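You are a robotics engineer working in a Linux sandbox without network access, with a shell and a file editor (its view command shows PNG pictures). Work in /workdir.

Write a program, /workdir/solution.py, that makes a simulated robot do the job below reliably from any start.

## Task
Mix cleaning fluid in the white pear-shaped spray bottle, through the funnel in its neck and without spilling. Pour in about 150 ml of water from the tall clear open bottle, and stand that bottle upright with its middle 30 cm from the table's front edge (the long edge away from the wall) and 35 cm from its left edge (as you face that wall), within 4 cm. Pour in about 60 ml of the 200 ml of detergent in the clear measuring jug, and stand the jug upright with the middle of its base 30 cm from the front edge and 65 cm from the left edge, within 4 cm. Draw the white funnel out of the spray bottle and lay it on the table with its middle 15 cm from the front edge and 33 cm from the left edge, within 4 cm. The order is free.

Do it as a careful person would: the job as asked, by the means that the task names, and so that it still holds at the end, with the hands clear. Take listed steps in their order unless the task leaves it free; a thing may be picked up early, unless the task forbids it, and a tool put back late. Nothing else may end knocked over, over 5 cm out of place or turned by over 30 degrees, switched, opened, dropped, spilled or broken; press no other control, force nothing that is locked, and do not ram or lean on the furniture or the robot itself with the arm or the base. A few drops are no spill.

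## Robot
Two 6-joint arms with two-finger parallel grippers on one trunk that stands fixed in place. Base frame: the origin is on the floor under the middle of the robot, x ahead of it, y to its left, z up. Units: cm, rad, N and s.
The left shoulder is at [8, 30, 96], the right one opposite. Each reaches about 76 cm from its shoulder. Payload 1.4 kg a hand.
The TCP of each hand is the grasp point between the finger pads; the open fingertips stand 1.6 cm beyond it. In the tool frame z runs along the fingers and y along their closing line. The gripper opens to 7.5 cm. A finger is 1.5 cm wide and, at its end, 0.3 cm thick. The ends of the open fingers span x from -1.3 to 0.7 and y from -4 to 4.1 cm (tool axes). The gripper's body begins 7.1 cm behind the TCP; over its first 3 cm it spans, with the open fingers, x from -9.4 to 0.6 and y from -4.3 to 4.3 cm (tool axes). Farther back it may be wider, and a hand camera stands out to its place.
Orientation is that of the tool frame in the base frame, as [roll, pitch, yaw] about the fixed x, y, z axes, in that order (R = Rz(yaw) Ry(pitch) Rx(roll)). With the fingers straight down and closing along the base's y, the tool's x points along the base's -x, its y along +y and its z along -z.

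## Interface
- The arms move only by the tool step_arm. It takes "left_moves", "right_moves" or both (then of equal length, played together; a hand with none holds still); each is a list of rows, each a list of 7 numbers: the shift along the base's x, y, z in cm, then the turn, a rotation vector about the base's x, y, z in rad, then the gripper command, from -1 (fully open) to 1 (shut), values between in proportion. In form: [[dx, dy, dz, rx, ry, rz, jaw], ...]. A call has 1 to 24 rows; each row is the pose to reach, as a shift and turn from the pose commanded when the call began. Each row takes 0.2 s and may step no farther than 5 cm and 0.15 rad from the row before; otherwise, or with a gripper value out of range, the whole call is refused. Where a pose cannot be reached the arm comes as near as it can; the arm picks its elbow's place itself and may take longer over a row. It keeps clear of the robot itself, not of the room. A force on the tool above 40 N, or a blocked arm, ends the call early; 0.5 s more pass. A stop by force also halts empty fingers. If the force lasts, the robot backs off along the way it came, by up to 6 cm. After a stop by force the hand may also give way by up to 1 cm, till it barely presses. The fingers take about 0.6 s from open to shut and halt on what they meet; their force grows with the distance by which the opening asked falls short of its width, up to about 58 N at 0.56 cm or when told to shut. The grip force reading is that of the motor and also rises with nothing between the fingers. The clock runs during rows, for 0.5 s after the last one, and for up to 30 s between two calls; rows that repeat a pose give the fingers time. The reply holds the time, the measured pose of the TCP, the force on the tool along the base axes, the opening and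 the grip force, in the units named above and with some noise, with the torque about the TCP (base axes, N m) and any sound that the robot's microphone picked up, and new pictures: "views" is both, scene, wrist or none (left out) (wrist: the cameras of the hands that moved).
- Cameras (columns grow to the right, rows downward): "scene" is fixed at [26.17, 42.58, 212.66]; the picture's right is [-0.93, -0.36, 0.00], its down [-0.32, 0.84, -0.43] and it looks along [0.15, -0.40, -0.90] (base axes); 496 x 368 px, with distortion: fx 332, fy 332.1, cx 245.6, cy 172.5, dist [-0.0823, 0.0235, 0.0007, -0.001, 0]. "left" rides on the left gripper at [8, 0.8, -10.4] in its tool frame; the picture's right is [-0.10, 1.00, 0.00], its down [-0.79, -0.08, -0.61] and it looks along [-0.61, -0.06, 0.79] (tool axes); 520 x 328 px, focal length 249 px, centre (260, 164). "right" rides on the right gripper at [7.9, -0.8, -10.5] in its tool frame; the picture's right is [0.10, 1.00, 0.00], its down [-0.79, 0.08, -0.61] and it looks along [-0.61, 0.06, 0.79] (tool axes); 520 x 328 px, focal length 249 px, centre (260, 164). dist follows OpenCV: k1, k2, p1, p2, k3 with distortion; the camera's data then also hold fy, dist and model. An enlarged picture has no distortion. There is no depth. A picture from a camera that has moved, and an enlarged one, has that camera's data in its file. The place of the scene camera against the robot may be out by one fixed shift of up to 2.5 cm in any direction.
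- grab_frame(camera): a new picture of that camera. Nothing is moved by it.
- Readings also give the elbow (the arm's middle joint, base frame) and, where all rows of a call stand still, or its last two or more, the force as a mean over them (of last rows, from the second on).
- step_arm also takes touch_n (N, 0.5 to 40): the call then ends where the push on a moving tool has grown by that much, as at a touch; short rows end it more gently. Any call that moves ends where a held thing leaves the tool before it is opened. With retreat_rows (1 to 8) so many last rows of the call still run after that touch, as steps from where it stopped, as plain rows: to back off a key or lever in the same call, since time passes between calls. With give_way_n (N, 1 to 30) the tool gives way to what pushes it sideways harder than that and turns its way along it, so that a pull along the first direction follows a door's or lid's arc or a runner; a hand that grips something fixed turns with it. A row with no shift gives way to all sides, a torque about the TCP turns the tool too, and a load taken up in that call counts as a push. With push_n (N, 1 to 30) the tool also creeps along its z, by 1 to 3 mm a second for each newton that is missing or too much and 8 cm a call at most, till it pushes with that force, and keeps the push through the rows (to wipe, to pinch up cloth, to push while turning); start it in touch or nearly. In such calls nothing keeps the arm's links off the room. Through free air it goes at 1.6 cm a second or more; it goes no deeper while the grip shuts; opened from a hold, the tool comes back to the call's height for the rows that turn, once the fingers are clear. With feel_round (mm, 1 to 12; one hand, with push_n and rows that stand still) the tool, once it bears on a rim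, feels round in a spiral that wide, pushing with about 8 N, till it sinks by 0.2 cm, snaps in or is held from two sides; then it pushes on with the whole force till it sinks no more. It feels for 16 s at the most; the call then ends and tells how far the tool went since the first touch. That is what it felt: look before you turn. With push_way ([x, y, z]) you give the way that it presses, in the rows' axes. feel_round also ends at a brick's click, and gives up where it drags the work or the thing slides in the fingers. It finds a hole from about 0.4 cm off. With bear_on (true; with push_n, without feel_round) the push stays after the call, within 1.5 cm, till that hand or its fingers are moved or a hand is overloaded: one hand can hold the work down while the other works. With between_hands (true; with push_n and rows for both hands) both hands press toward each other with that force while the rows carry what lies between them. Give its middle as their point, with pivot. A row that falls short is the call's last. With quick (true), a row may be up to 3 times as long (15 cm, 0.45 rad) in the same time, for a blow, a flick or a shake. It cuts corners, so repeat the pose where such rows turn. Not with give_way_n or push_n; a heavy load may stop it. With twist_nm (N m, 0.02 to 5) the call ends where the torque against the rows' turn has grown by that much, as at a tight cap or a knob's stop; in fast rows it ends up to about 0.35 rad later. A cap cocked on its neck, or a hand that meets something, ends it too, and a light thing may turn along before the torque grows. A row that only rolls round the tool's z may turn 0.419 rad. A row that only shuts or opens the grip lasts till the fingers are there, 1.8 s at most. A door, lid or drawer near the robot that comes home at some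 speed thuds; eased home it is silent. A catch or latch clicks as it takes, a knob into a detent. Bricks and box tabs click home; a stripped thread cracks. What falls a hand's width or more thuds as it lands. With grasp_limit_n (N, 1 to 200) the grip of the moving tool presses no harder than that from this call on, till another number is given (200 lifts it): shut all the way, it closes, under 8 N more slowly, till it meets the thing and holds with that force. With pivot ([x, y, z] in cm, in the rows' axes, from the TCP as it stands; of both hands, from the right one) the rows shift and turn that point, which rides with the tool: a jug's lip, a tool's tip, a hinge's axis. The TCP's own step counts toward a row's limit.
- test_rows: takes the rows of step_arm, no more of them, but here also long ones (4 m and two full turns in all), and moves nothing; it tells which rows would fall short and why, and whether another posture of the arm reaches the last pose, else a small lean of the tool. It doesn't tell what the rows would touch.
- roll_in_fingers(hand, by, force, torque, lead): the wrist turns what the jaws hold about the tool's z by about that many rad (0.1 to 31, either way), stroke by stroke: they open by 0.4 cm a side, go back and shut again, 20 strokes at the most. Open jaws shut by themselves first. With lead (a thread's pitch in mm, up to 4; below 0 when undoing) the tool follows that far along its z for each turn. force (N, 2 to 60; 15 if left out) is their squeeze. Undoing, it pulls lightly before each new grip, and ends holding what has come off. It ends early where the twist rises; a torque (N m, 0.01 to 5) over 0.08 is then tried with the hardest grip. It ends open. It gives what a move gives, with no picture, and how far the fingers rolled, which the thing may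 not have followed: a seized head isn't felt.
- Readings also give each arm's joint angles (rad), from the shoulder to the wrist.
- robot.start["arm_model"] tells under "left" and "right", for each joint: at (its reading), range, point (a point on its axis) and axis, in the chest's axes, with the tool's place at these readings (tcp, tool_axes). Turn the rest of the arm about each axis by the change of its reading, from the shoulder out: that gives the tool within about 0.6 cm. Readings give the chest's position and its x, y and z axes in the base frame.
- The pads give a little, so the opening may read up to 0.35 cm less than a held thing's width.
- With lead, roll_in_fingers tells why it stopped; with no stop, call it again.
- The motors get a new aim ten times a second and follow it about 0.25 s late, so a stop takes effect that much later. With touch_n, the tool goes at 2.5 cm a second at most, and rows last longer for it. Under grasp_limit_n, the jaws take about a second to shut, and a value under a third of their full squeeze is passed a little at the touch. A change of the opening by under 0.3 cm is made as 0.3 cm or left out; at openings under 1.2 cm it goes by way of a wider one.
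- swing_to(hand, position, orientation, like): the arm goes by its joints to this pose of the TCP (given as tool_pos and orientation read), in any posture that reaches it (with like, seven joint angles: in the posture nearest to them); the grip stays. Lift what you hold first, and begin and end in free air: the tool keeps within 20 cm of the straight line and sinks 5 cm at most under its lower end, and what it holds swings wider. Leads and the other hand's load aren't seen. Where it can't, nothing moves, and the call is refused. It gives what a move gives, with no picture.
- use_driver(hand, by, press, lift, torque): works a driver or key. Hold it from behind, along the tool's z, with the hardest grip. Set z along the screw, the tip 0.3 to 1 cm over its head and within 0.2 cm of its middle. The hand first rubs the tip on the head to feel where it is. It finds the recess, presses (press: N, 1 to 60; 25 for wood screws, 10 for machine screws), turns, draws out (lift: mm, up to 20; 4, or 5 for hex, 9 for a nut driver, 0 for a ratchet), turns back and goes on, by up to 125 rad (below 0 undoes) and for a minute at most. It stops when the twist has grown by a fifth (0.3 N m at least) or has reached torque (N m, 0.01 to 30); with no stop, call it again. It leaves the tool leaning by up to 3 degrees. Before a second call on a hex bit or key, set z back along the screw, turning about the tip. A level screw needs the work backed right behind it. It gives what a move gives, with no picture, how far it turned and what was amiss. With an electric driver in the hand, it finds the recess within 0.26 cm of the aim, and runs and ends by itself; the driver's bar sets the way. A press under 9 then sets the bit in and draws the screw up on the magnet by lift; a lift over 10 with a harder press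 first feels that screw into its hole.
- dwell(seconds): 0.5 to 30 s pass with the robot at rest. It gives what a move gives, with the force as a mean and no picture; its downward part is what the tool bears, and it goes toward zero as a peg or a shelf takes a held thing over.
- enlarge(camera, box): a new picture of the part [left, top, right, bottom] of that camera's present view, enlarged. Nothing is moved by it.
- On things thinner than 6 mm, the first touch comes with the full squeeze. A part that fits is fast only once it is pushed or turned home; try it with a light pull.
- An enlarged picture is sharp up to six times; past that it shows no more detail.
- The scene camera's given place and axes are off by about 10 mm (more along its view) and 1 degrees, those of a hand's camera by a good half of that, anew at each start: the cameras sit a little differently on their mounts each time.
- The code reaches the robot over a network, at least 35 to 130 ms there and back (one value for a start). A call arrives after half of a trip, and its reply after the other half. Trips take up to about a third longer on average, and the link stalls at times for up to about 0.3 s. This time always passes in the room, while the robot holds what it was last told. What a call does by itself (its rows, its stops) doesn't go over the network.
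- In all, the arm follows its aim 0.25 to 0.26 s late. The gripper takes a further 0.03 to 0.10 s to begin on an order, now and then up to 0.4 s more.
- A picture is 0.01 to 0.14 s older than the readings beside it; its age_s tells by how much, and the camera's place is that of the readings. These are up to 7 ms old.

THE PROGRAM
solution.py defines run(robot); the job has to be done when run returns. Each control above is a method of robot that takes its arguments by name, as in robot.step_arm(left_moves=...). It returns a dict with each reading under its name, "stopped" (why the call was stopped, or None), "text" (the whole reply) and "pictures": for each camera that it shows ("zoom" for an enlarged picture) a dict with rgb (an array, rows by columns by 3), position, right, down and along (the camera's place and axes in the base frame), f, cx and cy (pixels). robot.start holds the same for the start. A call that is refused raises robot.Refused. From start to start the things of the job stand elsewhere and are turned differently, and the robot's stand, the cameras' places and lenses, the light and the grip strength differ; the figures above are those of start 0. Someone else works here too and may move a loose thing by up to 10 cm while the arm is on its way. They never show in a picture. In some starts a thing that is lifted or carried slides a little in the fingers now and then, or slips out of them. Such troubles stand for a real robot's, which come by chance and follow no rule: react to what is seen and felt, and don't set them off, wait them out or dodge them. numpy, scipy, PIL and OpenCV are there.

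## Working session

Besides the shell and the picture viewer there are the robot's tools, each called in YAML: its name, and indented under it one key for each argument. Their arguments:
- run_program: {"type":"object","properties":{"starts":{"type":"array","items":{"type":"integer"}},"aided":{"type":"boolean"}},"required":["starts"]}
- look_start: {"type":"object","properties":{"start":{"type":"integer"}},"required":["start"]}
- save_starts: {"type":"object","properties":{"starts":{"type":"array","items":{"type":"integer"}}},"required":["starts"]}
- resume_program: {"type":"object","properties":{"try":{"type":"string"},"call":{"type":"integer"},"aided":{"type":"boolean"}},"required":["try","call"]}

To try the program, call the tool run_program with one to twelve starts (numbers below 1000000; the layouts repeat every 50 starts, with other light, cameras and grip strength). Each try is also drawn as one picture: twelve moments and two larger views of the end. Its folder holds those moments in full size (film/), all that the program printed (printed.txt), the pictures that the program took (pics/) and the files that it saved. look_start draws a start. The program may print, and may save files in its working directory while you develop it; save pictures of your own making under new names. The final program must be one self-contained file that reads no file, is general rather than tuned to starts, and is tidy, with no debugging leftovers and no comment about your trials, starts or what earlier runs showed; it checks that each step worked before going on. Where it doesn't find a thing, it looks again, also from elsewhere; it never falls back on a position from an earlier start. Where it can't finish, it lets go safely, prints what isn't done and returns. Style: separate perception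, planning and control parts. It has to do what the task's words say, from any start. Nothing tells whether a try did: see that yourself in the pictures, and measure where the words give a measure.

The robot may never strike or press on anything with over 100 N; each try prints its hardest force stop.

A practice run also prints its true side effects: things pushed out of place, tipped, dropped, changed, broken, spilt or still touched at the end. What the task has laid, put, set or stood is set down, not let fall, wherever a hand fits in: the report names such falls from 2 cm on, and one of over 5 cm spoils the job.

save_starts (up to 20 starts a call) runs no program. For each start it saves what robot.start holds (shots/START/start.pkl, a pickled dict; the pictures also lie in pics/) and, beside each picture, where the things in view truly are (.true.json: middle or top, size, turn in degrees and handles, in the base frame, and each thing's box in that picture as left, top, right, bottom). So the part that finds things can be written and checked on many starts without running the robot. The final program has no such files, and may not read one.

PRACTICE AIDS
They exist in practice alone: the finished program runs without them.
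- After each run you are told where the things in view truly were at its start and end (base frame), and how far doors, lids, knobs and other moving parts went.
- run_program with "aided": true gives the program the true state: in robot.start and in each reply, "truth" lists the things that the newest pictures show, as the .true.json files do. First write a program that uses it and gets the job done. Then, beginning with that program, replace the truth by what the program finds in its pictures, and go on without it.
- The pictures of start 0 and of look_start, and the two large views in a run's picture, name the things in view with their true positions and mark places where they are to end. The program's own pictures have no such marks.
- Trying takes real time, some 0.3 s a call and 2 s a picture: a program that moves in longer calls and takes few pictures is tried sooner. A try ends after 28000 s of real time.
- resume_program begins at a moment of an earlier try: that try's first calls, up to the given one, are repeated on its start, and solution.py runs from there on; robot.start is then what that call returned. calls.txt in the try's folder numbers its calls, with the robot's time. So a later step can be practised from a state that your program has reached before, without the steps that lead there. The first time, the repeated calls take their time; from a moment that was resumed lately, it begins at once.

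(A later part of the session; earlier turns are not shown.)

View /workdir/dev/m.png

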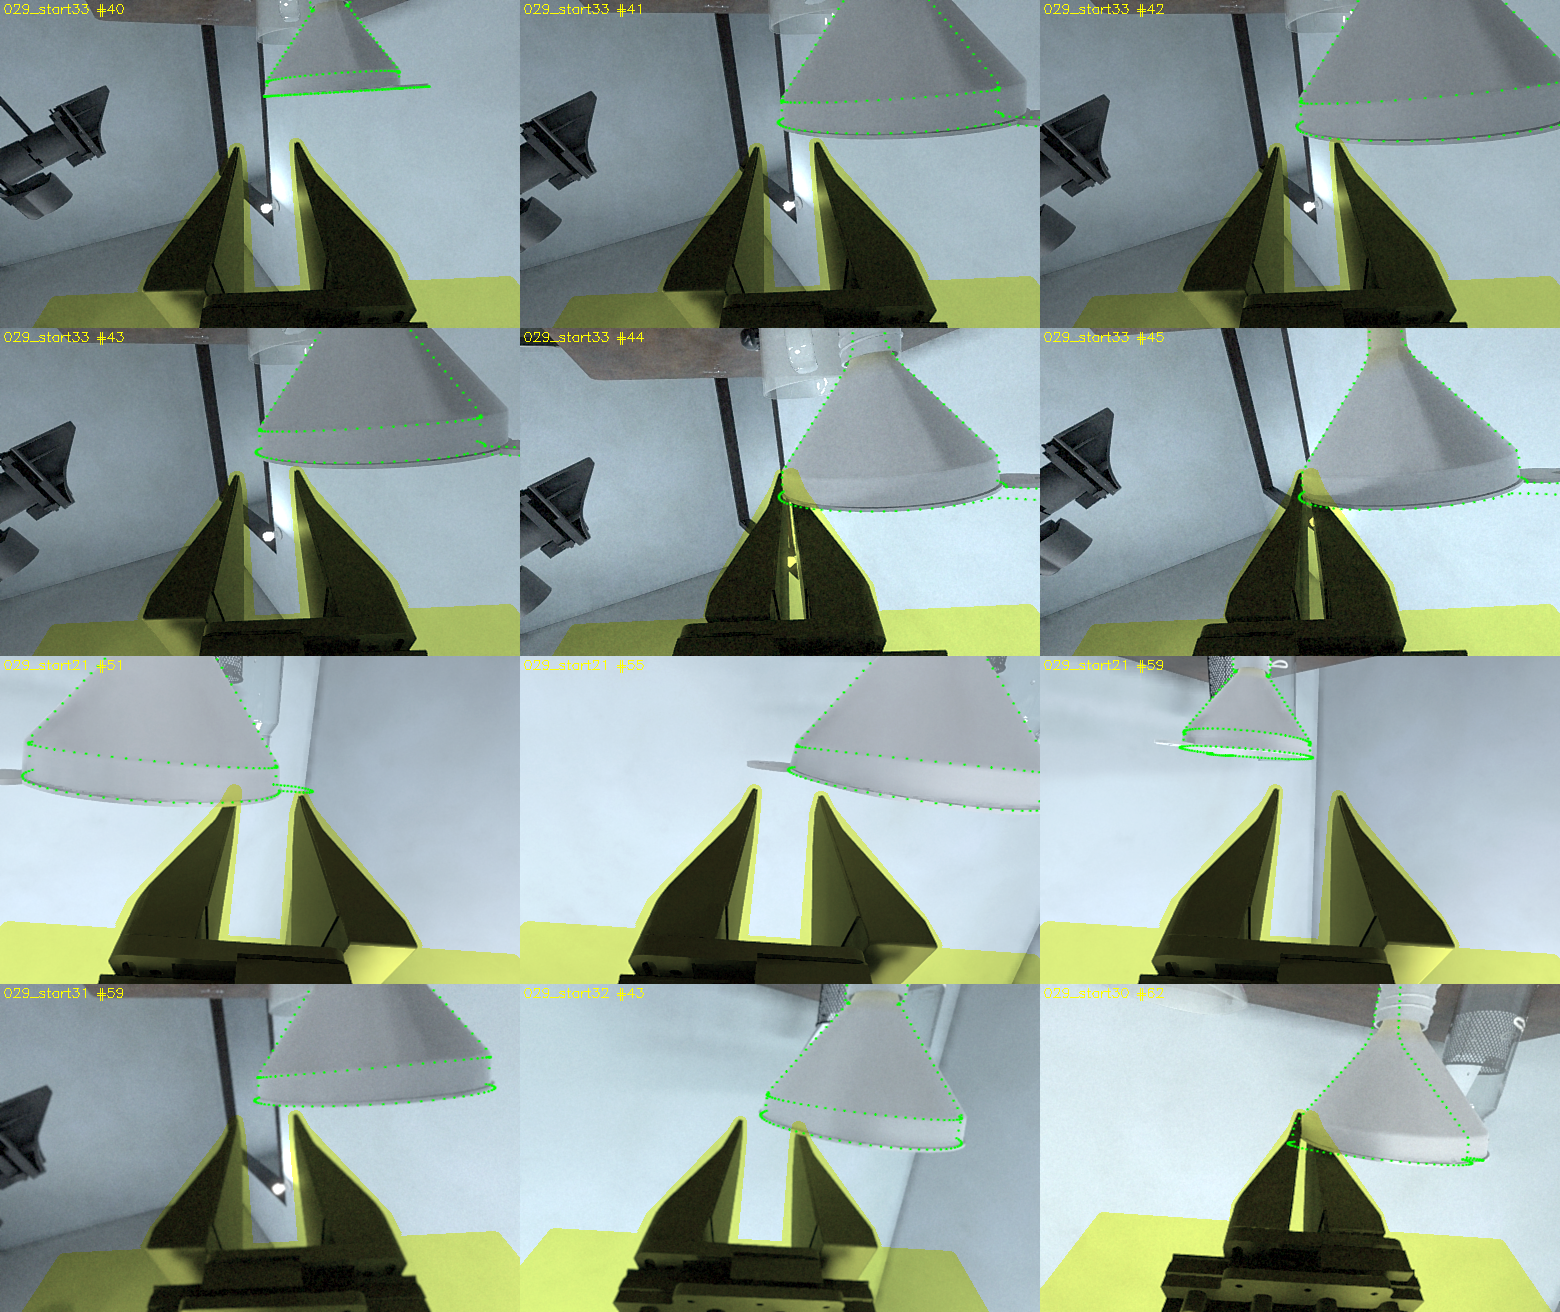

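```bash
cd /workdir; wc -l dev/src/*; cat dev/src/60_control.py
```

```text
   126 dev/src/10_geometry.py
    75 dev/src/20_shapes.py
   172 dev/src/25_things.py
   101 dev/src/27_robot.py
   178 dev/src/30_vision.py
    37 dev/src/32_gauge.py
    89 dev/src/34_scene.py
    58 dev/src/36_handcam.py
   198 dev/src/38_world.py
   357 dev/src/50_planning.py
    66 dev/src/55_dose.py
   203 dev/src/60_control.py
   260 dev/src/70_handling.py
   138 dev/src/80_job.py
  2058 total
# ----------------------------------------------------------------------------------------------
# Control: one arm
# ----------------------------------------------------------------------------------------------


class Link:
    """Passes calls on to the robot and keeps its newest readings, since a hand at rest still creeps."""

    def __init__(self, robot):
        self.robot = robot
        self.start, self.readings = robot.start, dict(robot.start)

    def call(self, control, **arguments):
        try:
            reply = getattr(self.robot, control)(**arguments)
        except self.robot.Refused as refusal:
            raise Trouble(f"the robot refused {control}: {refusal}") from None
        self.readings.update(reply)
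        return reply


class Arm:
    """One arm. Its joints are soft, so every command leads its goal by what the load will pull it down."""

    ROW_SHIFT, ROW_TURN, ROW_WEIGHT = 3.2, 0.11, 0.9    # the most that one row changes at full pace
    ROWS = 23
    MOST_TRIM = np.array([2.0] * 3 + [0.05] * 3)

    def __init__(self, link, side):
        self.link, self.side = link, side
        self.camera = HandCamera(link, side)
        self.bias = np.zeros(6)                 # shift and turn of the hand, from its reading to its place
        self.sighted_at = None                  # the reading at which the bias was last found
        self.held = self.grip = None            # the thing in the fingers, and how it was taken
        self.hold = None                        # the tool's pose in that thing's frame
        self.lost = None                        # the thing that has just slipped out of them
        self.load = np.zeros(4)                 # centre of gravity in the tool's frame, and weight
        self.trim = np.zeros(6)                 # what is added to the commands against friction
        self.friction = 1.0                     # how far it has been seen to trail, beyond its droop
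        self.kept_back = []                     # commands that go out with the next ones
        self.jaw = -1.0
        self.goal = self.sent = self.reading    # what the arm should read, and what it was told for that

    @property
    def reading(self):
        return reading_pose(self.link.readings, self.side)

    @property
    def opening(self):
        return self.link.readings[self.side + "_gripper_width"]

    def to_place(self, readings):
        return nudge(self.bias, readings[..., :3, 3]) @ readings

    def to_reading(self, poses):
        return nudge(-self.bias, poses[..., :3, 3]) @ poses

    @property
    def pose(self):
        """Where the tool is."""
        return self.to_place(self.reading)

    @property
    def aim(self):
        """Where the tool is meant to be."""
        return self.to_place(self.goal)

    @property
    def eye(self):
        """Where the hand's camera is."""
        return self.pose @ self.camera.mount

    @property
    def held_place(self):
        return self.pose @ inverse(self.hold)

    def balls(self, pose=None):
        pose = self.pose if pose is None else pose
        links = arm_balls(self.side, joints_for(self.side, self.to_reading(pose))[0]) + np.r_[self.bias[:2], 0, 0]
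        return np.r_[place_balls(pose, hand_balls(self.opening)), links]

    def _lead(self, readings, loads):
        """The commands for these goals, kept just inside of what the joints can do."""
        joints, _ = joints_for(self.side, nudge(self.trim, readings[..., :3, 3]) @ readings)
        joints = np.clip(joints - sag(self.side, joints, loads), *(JOINT_RANGES + [0.015, -0.015]).T)
        joints[..., 2] = np.maximum(joints[..., 2], ELBOW_KINK + 0.2)
        return skeleton(self.side, joints)[2]

    def _send(self, commands, **options):
        """Splits the commands into rows and calls that the robot accepts.

        Under a heavy load, a last row takes back the part of the lead that friction holds anyway.
        """
        commands, self.kept_back = [self.sent, *self.kept_back, *commands], []
        poses = np.concatenate([between(start, end, 4.8, 0.14) for start, end in zip(commands, commands[1:])])
        for first in range(0, len(poses), self.ROWS):
            part = list(poses[first:first + self.ROWS])
            end, (joints, _) = part[-1], joints_for(self.side, part[-1])
            sinks = droop(self.side, joints, self.load)
            slack = min(sinks + self.friction - MOST_LEAD, 2.0)
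            self._step(part + [skeleton(self.side, joints + slack * SINKING)[2]] * bool(slack > 0), **options)
            if sinks > 2.5:
                self.friction = np.clip(moved(end, self.reading) - sinks, self.friction, 1.7)

    def _step(self, commands, **options):
        rows = [[*map(float, difference(command, self.sent)), float(self.jaw)] for command in commands]
        reply = self.link.call("step_arm", **{self.side + "_moves": rows}, **options)
        self.sent = commands[-1]
        slipped = self.held and self.opening < 0.7 * self.grip.widths[0]
        if slipped:
            self.lost, self.held, self.load = self.held, None, np.zeros(4)
        stopped = reply.get("stopped") or "out of reach" in reply["text"]
        if stopped:
            self._stay()
        if slipped:
            raise Trouble(f"the {self.lost.name} slipped out of the {self.side} hand")
        if stopped:
            raise Trouble(f"the {self.side} arm stopped: {reply.get('stopped') or 'out of reach'}")

    def _stay(self):
        """Rows count from the commanded pose, which a stop leaves unknown; this sets it anew where the hand is."""
        self.goal, self.sent, self.trim = self.reading, self.reading, np.zeros(6)
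        command = self._lead(self.goal, self.load)
        with suppress(Trouble):
            self.link.call("swing_to", hand=self.side, position=command[:3, 3].tolist(),
                           orientation=Rotation.from_matrix(command[:3, :3]).as_euler("xyz").tolist(),
                           like=self.link.readings[self.side + "_joint angles"])
            self.sent = command

    def move(self, poses, pace=1.0, loads=None, trimmed=False, pause=0):
        """Goes straight through these poses, easing in and out, while the load changes to those given.

        With a pause of some rows, the move is kept back, so that the next one follows it without delay.
        """
        self.trim = self.trim * trimmed
        knots = np.concatenate([[self.goal], self.to_reading(np.reshape(poses, (-1, 4, 4)))])
        loads = np.r_[[self.load], np.broadcast_to(self.load if loads is None else loads, (len(knots) - 1, 4))]
        steps = np.array([difference(end, start) for start, end in zip(knots, knots[1:])])
        efforts = np.max([np.linalg.norm(steps[:, :3], axis=1) / self.ROW_SHIFT,
                          np.linalg.norm(steps[:, 3:], axis=1) / self.ROW_TURN,
                          np.abs(np.diff(loads[:, 3])) / self.ROW_WEIGHT], 0)
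        times = np.r_[0, np.cumsum(efforts / pace + 1e-3)]
        calls = int(np.ceil(times[-1] / (self.ROWS - 2)))
        count = min(int(np.ceil(times[-1] / calls)) + 2, self.ROWS)
        speeds = np.tile(np.minimum(np.minimum(np.arange(count), np.arange(count)[::-1]) + 1, 3), calls)
        moments = np.minimum(np.cumsum(speeds) / speeds.sum(), 1) * times[-1]
        for part in moments.reshape(calls, count):
            values = np.stack([np.interp(part, times, column) for column in np.c_[knots[:, :3, 3], loads].T], -1)
            goals = make_pose(values[:, :3], Slerp(times, Rotation.from_matrix(knots[:, :3, :3]))(part).as_rotvec())
            if joints_for(self.side, goals)[1].min() < -0.12:
                raise Trouble(f"the {self.side} arm does not reach that far")
            self.goal, self.load = goals[-1], values[-1, 3:]
            self.kept_back += list(self._lead(goals, values[:, 3:]))
            if not pause:
                self._send([])
        self.kept_back += self.kept_back[-1:] * pause

    def settle(self, within=0.25):
        """Makes up for what friction has left between the tool and its goal."""
        for _ in range(2):
            miss = difference(self.goal, self.reading)
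            if np.linalg.norm(miss[:3]) + 5 * np.linalg.norm(miss[3:]) < within:
                return
            if np.linalg.norm(miss[:3]) > 3.5:
                raise Trouble(f"something holds the {self.side} hand back")
            self.trim = np.clip(self.trim + miss, -self.MOST_TRIM, self.MOST_TRIM)
            self._send(between(self.sent, self._lead(self.goal, self.load)))

    def wait(self, seconds):
        self.link.call("dwell", seconds=seconds)

    def set_opening(self, opening):
        """The fingers take this opening during the next move."""
        self.jaw = 1 - 2 * opening / FULL_OPENING

    def shut(self, thing, grip, place):
        self.set_opening(0)
        self._send([self.sent] * 3, grasp_limit_n=grip.force)
        if not grip.widths[0] < self.opening < grip.widths[1]:
            raise Trouble(f"the fingers missed the {thing.name}")
        self.held, self.grip, self.hold = thing, grip, inverse(place) @ self.pose

    def note_slide(self, place):
        """Takes from a seen pose of the held thing as much as can come from its sliding between the pads."""
        change = difference(inverse(self.pose) @ place @ self.hold, np.eye(4)) * [1, 0, 1, 0, 1, 0]
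        change[4] *= abs(change[4]) > 5 * DEG
        self.hold = self.hold @ inverse(make_pose(change[:3], change[3:]))

    def let_go(self, opening):
        self.held = None
        self.set_opening(opening)
        with suppress(Trouble):
            self._send([self.sent] * 2)
        if self.opening < opening - 0.8:
            self._send([self.sent] * 2)

    def burden(self, volume=0.0, tilt=0.0):
        """The load that the held thing makes."""
        return place_balls(inverse(self.hold), self.held.load(volume, tilt)[None])[0]

    def present_grip(self):
        """The grip, put right for how the thing lies in the fingers now."""
        return self.grip._replace(way=self.hold @ inverse(self.grip.way[-1]) @ self.grip.way)
```

```bash
cd /workdir; cat dev/src/70_handling.py
```

```text
# ----------------------------------------------------------------------------------------------
# Control: taking, leaving and pouring
# ----------------------------------------------------------------------------------------------

MOST_SLIDE = 1.8    # a vessel that has slid farther is put down and taken anew


class Hands:
    """What the two arms do among the things on the table."""

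    def __init__(self, link):
        self.arms = [Arm(link, side) for side in SIDES]
        self.world = World(link, self.arms)

    def other(self, arm):
        return self.arms[arm is self.arms[0]]

    def get_ready(self):
        """Brings the hands out of the scene camera's view and finds where their cameras sit."""
        for arm in self.arms:
            start = arm.aim[:3, 3]
            arm.move([tool_pose(start + 3 * UP, bearing(start - shoulder_of(arm.side)), 60 * DEG), rest_pose(arm.side)])
            for swivel in (-15, 15, 0):
                if arm.camera.calibrate():
                    break
                arm.move(rest_pose(arm.side) @ turn(x=swivel * DEG))
            else:
                raise Trouble(f"the {arm.side} camera does not see its fingers")

    def travel(self, arm, goal):
        space = Space(self.world, arm, arm.opening, arm.held, arm.hold)
        arm.move(space.route(arm.aim, goal), 0.6 if arm.held else 1.0)

    def park(self, arm):
        rest = arm.to_place(rest_pose(arm.side))
        if moved(arm.aim, rest) > 1:
            self.travel(arm, rest)

    def locate(self, thing):
        """Makes sure where a thing is: where it was, else anywhere on the table, else as seen from a hand."""
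        world = self.world
        if thing in world.places and world.refresh(thing):
            return
        for arm in self.arms:
            self.park(arm)
        if thing in world.places and world.refresh(thing) or not world.survey([thing]):
            return
        for arm in [each for each in self.arms if not each.held]:
            arm.set_opening(FULL_OPENING)
            self.travel(arm, lookout_pose(arm.side, world.table))
            found = world.search(arm, thing)
            self.park(arm)
            if found:
                return
        raise Trouble(f"the {thing.name} was not found")

    def take(self, thing, choice, stand=None):
        """Takes the thing as chosen and returns where it was. If it sits in a stand, the two are seen as one."""
        world, arm, grip, stand = self.world, choice.arm, choice.grip, stand or thing
        seat = inverse(world.places[stand]) @ choice.place
        self.park(self.other(arm))
        arm.set_opening(grip.opening)
        self.travel(arm, choice.place @ grip.way[0])
        world.sight(arm, stand)
        trail = [arm.goal]
        try:
            for look in range(3):
                arm.move(world.places[stand] @ seat @ grip.way[1], 0.7, trimmed=look > 0)
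                arm.settle()
                if world.sight(arm, stand) < 0.4:
                    break
            place = world.places[stand] @ seat
            trail.insert(0, arm.goal)
            arm.move(place @ grip.way[1:], 0.4, trimmed=True)
            arm.settle()
            world.check_still()
            arm.shut(thing, grip, place)
        except Trouble:
            arm.let_go(grip.opening)
            arm.move(arm.to_place(np.array(trail)), 0.4)
            raise
        del world.places[stand]
        return place

    def check_hold(self, arm):
        """Looks how the funnel has turned in the fingers. The clear vessels show too faintly from so near."""
        if arm.held is FUNNEL:
            with suppress(Trouble):
                self.world.sight_held(arm)

    def lift(self, arm, volume=0.0):
        """Lifts the thing that was just taken. If it has not come along, it is left where it stood."""
        thing, place = arm.held, arm.held_place
        arm.move(shift(z=np.array([0.3, LIFT])) @ arm.aim, 0.6, arm.burden(volume))
        self.check_hold(arm)
        drop = self.world.find_drop(arm)
        if drop > MOST_SLIDE:
            arm.note_slide(shift(z=-drop) @ arm.held_place)
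            self.set_down(arm, place)
            raise Trouble(f"the {thing.name} slid in the fingers")

    def draw_out(self, arm, seated, lean):
        """Draws the funnel up through the neck, by its stem's place, as it may have tilted in the fingers."""
        self.check_hold(arm)
        self.world.places[BARE_SPRAYER] = seated @ shift(z=-FUNNEL_SEAT)
        astray = (apply(arm.held_place, 1.5 * UP) - apply(seated, 1.5 * UP)) * [1, 1, 0]
        arm.move(make_pose(-np.clip(astray, -2, 2)) @ draw_poses(seated, arm, lean) @ inverse(seated) @ arm.pose,
                 0.3, arm.burden())
        arm.settle(0.8)

    def set_down(self, arm, place):
        """Lowers the held thing till the table bears it, lets go and draws the fingers back."""
        arm.move(shift(z=np.array([-0.4, -0.3])) @ place @ arm.hold, 0.3, [arm.load, arm.load * [1, 1, 1, 0]], True)
        for _ in range(3):
            early = (arm.reading - arm.goal)[2, 3]
            if -1.2 < early < 1.5:
                break
            arm.note_slide(shift(z=-early) @ arm.held_place)
            arm.move(shift(z=-0.3) @ place @ arm.hold, 0.3)
        away = place @ arm.present_grip().way[1]
        self.world.places[arm.held] = place
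        arm.let_go(arm.grip.opening)
        arm.move(away, 0.4)

    def leave(self, arm, place):
        """Carries the held thing to this place and sets it down."""
        self.travel(arm, shift(z=LIFT) @ place @ arm.hold)
        self.check_hold(arm)
        self.world.check_still()
        arm.move(shift(z=1.5) @ place @ arm.hold, 0.4)
        arm.settle(0.5)
        self.set_down(arm, place)

    def back_off(self, arm):
        """Draws the fingers back from a thing that has slipped out; a vessel is reckoned to stand under them."""
        thing, arm.lost = arm.lost, None
        if isinstance(thing, Vessel):
            self.world.places[thing] = standing([*arm.held_place[:2, 3], bearing(arm.held_place[:3, 0])])
        if thing:
            arm.move(arm.aim @ inverse(arm.grip.way[-1]) @ arm.grip.way[1], 0.4)

    def put(self, arm, goal, limit=2 * TOO_RISKY):
        self.check_hold(arm)
        place, cost = plan_put(self.world, arm, arm.held, arm.present_grip(), goal)
        if not cost < limit:
            raise Trouble(f"there is no room to put the {arm.held.name} down")
        self.leave(arm, place)


class Pour:
    """Tips the vessel in one hand over the funnel, a part of the dose at a time, while the other hand watches."""

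    FLOW_TIME = 6.0

    def __init__(self, hands, arm, dose):
        self.hands, self.world, self.dose = hands, hands.world, dose
        self.arm, self.watcher, self.vessel = arm, hands.other(arm), arm.held
        self.stance = None
        self.tilt = 0.0
        self.seen = None    # the vessel's pose as the watcher last saw it

    def run(self):
        hands, world, arm, dose = self.hands, self.world, self.arm, self.dose
        hands.park(self.watcher)
        world.check_still()
        self.stance, cost = plan_pour(world, arm, self.vessel, arm.present_grip(), dose.kept)
        if not cost < 2 * TOO_RISKY:
            raise Trouble(f"there is no room to pour from the {self.vessel.name}")
        hands.travel(arm, self._hand_at(0.0))
        hands.travel(self.watcher, plan_watch(world, self.watcher, arm, self.stance, dose.volume, dose.kept))
        bias = arm.bias
        try:
            self._pour_dose()
        finally:
            if arm.held:
                self._tip(0.0, 0.6)
            arm.bias = bias
        hands.park(self.watcher)

    def _pour_dose(self):
        dose = self.dose
        dose.begin()
        self._tip(WATCH_TILT, 0.6)
        self._line_up()
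        dose.note_level(self._measure(dose.volume, 0.3 * dose.amount))
        for _ in range(12):
            if dose.done:
                return
            dose.note_pour(self._trickle())
            self._look()
            dose.note_level(self._measure(dose.volume, 0.25 * dose.amount))
        raise Trouble(f"too little runs out of the {self.vessel.name}")

    def _hand_at(self, tilts):
        return pour_poses(self.world.places[SPRAYER], self.vessel, self.stance, tilts) @ self.arm.hold

    def _tip(self, tilt, pace, **options):
        """Tips the vessel to this tilt, allowing for the weight that runs out."""
        tilts = np.linspace(self.tilt, tilt, 10)
        loads = [self.arm.burden(self.dose.left_at(max(each, self.tilt)), each) for each in tilts]
        self.arm.move(self._hand_at(tilts), pace, loads, **options)
        self.tilt = tilt

    def _line_up(self):
        """Finds how the vessel stands to the funnel. What is amiss is laid to the arm, unless it is a long slide."""
        arm = self.arm
        self.world.sight(self.watcher, SPRAYER, enlarged=True)
        self.seen = self.world.watch(self.watcher, arm, (3 if self.vessel is JUG else 1.2) * DEG)
        slide = (inverse(arm.held_place) @ self.seen)[2, 3]
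        if slide < -MOST_SLIDE:
            arm.note_slide(arm.held_place @ shift(z=slide))
            raise Trouble(f"the {self.vessel.name} slid in the fingers")
        arm.bias = difference(self.seen @ arm.hold, arm.reading)

    def _look(self):
        """Checks that the funnel is where it was, and that the vessel lies in the fingers as it did."""
        arm = self.arm
        self.world.check_seen(self.watcher, SPRAYER)
        self.seen = self.world.watch(self.watcher, arm, 1.5 * DEG)
        along, _, deep = (inverse(arm.pose) @ self.seen @ arm.hold)[:3, 3]
        if np.hypot(along, deep / 2) > (1.0 if self.vessel is JUG else 0.65):
            arm.note_slide(self.seen)
            raise Trouble(f"the {self.vessel.name} slid in the fingers")

    def _measure(self, expected, doubt):
        """The detergent shows to the watcher; water only to a camera that looks up at its surface from near by."""
        if self.vessel is JUG:
            return self.world.gauge(self.watcher, JUG, self.seen, expected, doubt)
        self._tip(0.0, 0.6)
        volume = self._measure_water(expected, doubt)
        self._tip(WATCH_TILT, 0.6)
        self._look()
        return volume

    def _measure_water(self, expected, doubt):
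        for pose in plan_gauges(self.world, self.arm, self._hand_at(0.0), expected):
            self.arm.move(pose, 0.5)
            self.arm.wait(1.0)
            self.arm.camera.look(self.arm.opening)
            with suppress(Trouble):
                return self.world.gauge(self.arm, BOTTLE, self.arm.held_place, expected, doubt)
        raise Trouble(f"the level in the {self.vessel.name} does not show")

    def _trickle(self):
        """Lets the next part of the dose run out; returns the tilt at which it did."""
        arm, aim = self.arm, self.dose.next_tilt
        try:
            self._tip(min(self.dose.brink - 5 * DEG, aim - 10 * DEG), 0.5)
            arm.settle()
            if self.dose.in_dips:
                self._tip(aim, 0.3, trimmed=True, pause=3)
                return aim
            self._tip(aim - 1.5 * DEG, 0.15, trimmed=True)
            self._tip(self.tilt + np.clip(aim - tilt_of(arm.held_place), 0, 3 * DEG), 0.12, trimmed=True)
            arm.wait(self.FLOW_TIME)
            return tilt_of(arm.held_place)
        finally:
            if arm.held:
                self.tilt = tilt_of(arm.aim @ inverse(arm.hold))
                self._tip(WATCH_TILT, 0.5, trimmed=True)
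```

```bash
cd /workdir; cat dev/src/80_job.py
```

```text
# ----------------------------------------------------------------------------------------------
# The job
# ----------------------------------------------------------------------------------------------

GOALS = {BOTTLE: (30, 35), JUG: (30, 65), FUNNEL: (15, 33)}     # from the table's front and left edges
NEAR_ENOUGH = 3.2
TRIES = 9


class Job:
    """The steps in their order, each tried again from what is seen until it has worked."""

    def __init__(self, robot):
        self.hands = Hands(Link(robot))
        self.world = self.hands.world
        self.doses = {BOTTLE: Dose(BOTTLE, "water", 150), JUG: Dose(JUG, "detergent", 60)}
        self.origins = {}       # where each thing was last taken from
        self.placed = set()     # the things that were seen at their goals

    def goal(self, thing):
        front, left = GOALS[thing]
        return apply(self.world.table, (front, -left, 0))

    def undone(self):
        return ([f"pouring the {dose.name}" for dose in self.doses.values() if not dose.done]
                + [f"putting the {thing.name} in its place" for thing in GOALS if thing not in self.placed])

    def due(self):
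        """The things that there is something to do with now."""
        vessels = [vessel for vessel, dose in self.doses.items() if not dose.done or vessel not in self.placed]
        poured = all(dose.done for dose in self.doses.values())
        return vessels + [FUNNEL] * (poured and FUNNEL not in self.placed)

    def carry_out(self):
        self.hands.get_ready()
        for thing in self.world.survey([SPRAYER, JUG, BOTTLE]):
            self.hands.locate(thing)
        failures = dict.fromkeys(GOALS, 0)
        while self.due():
            thing = min(self.due(), key=lambda each: failures[each] // 2)
            if failures[thing] >= TRIES or any(arm.held for arm in self.hands.arms):
                raise Trouble(f"the {thing.name} could not be dealt with")
            try:
                self.serve(thing)
            except Trouble as trouble:
                print(f"Trying again, as {trouble}.")
                failures[thing] += 1
                self.free_hands()
            if not self.due():
                self.free_hands()
                for each in GOALS:
                    self.check_place(each)

    def serve(self, thing):
        """Does what is left to do with one thing."""
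        to_pour = thing in self.doses and not self.doses[thing].done
        if not to_pour and thing in self.world.places and self.check_place(thing):
            return
        self.placed.discard(thing)
        arm = self.fetch_funnel() if thing is FUNNEL else self.fetch_vessel(thing)
        if to_pour:
            despite_moves(lambda: Pour(self.hands, arm, self.doses[thing]).run())
        despite_moves(lambda: self.hands.put(arm, self.goal(thing)))
        self.hands.park(arm)
        if not self.check_place(thing):
            raise Trouble(f"the {thing.name} is off its place")

    def check_place(self, thing):
        self.placed.discard(thing)
        self.hands.locate(thing)
        middle = apply(self.world.places[thing], FUNNEL_MIDDLE if thing is FUNNEL else thing.middle)
        if np.linalg.norm((middle - self.goal(thing))[:2]) < NEAR_ENOUGH:
            self.placed.add(thing)
        return thing in self.placed

    def fetch_vessel(self, vessel):
        """Lifts the vessel with a grip fit for pouring, after turning it where that is needed; returns the arm."""
        hands, dose = self.hands, self.doses[vessel]
        for _ in range(4):
            hands.locate(vessel)
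            choice = plan_vessel(self.world, vessel, None if dose.done else dose.kept, self.goal(vessel))
            self.origins[vessel] = hands.take(vessel, choice)[:3, 3]
            hands.lift(choice.arm, dose.volume)
            if choice.target is None:
                return choice.arm
            hands.leave(choice.arm, choice.target)
        raise Trouble(f"the {vessel.name} does not come round")

    def fetch_funnel(self):
        """Draws the funnel out of the spray bottle, or lifts it from the table; returns the arm."""
        hands, world = self.hands, self.world
        if SPRAYER not in world.places and world.refresh(SPRAYER, world.places[BARE_SPRAYER]):
            del world.places[BARE_SPRAYER]
        if SPRAYER in world.places:
            hands.locate(SPRAYER)
            choice = cheapest(draw_choices(world, self.goal(FUNNEL)), "draw the funnel")
            hands.draw_out(choice.arm, hands.take(FUNNEL, choice, SPRAYER), choice.target)
        else:
            hands.locate(FUNNEL)
            choice = cheapest(pick_up_choices(world, self.goal(FUNNEL)), "pick the funnel up")
            self.origins[FUNNEL] = apply(hands.take(FUNNEL, choice), FUNNEL_MIDDLE)
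            hands.lift(choice.arm)
        return choice.arm

    def free_hands(self):
        """Puts down what a hand holds, at its goal, where it came from or wherever there is room; parks the arms."""
        for arm in sorted(self.hands.arms, key=lambda each: each.held is not None):
            if arm.held:
                spares = apply(self.world.table, lattice([12, 22], np.arange(-15, -90, -15), [0]))
                spots = [self.origins.get(arm.held, self.goal(arm.held)), self.goal(arm.held), *spares]
                for limit, spot in product((TOO_RISKY, np.inf), spots):
                    if arm.held:
                        with suppress(Trouble):
                            self.hands.put(arm, spot, limit)
            with suppress(Trouble):
                self.hands.back_off(arm)
            with suppress(Trouble):
                self.hands.park(arm)


def despite_moves(step):
    """Does a step, and does it anew when a thing is found to have moved."""
    for _ in range(3):
        with suppress(Moved):
            return step()
    return step()


def run(robot):
    job = Job(robot)
    try:
        job.carry_out()
    except Trouble as trouble:
        print(f"Giving up, as {trouble}.")
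        job.free_hands()
    for dose in job.doses.values():
        print(f"Poured about {dose.poured:.0f} ml of {dose.name}.")
    print("Not done: " + ", ".join(job.undone()) + "." if job.undone() else "All done.")
```

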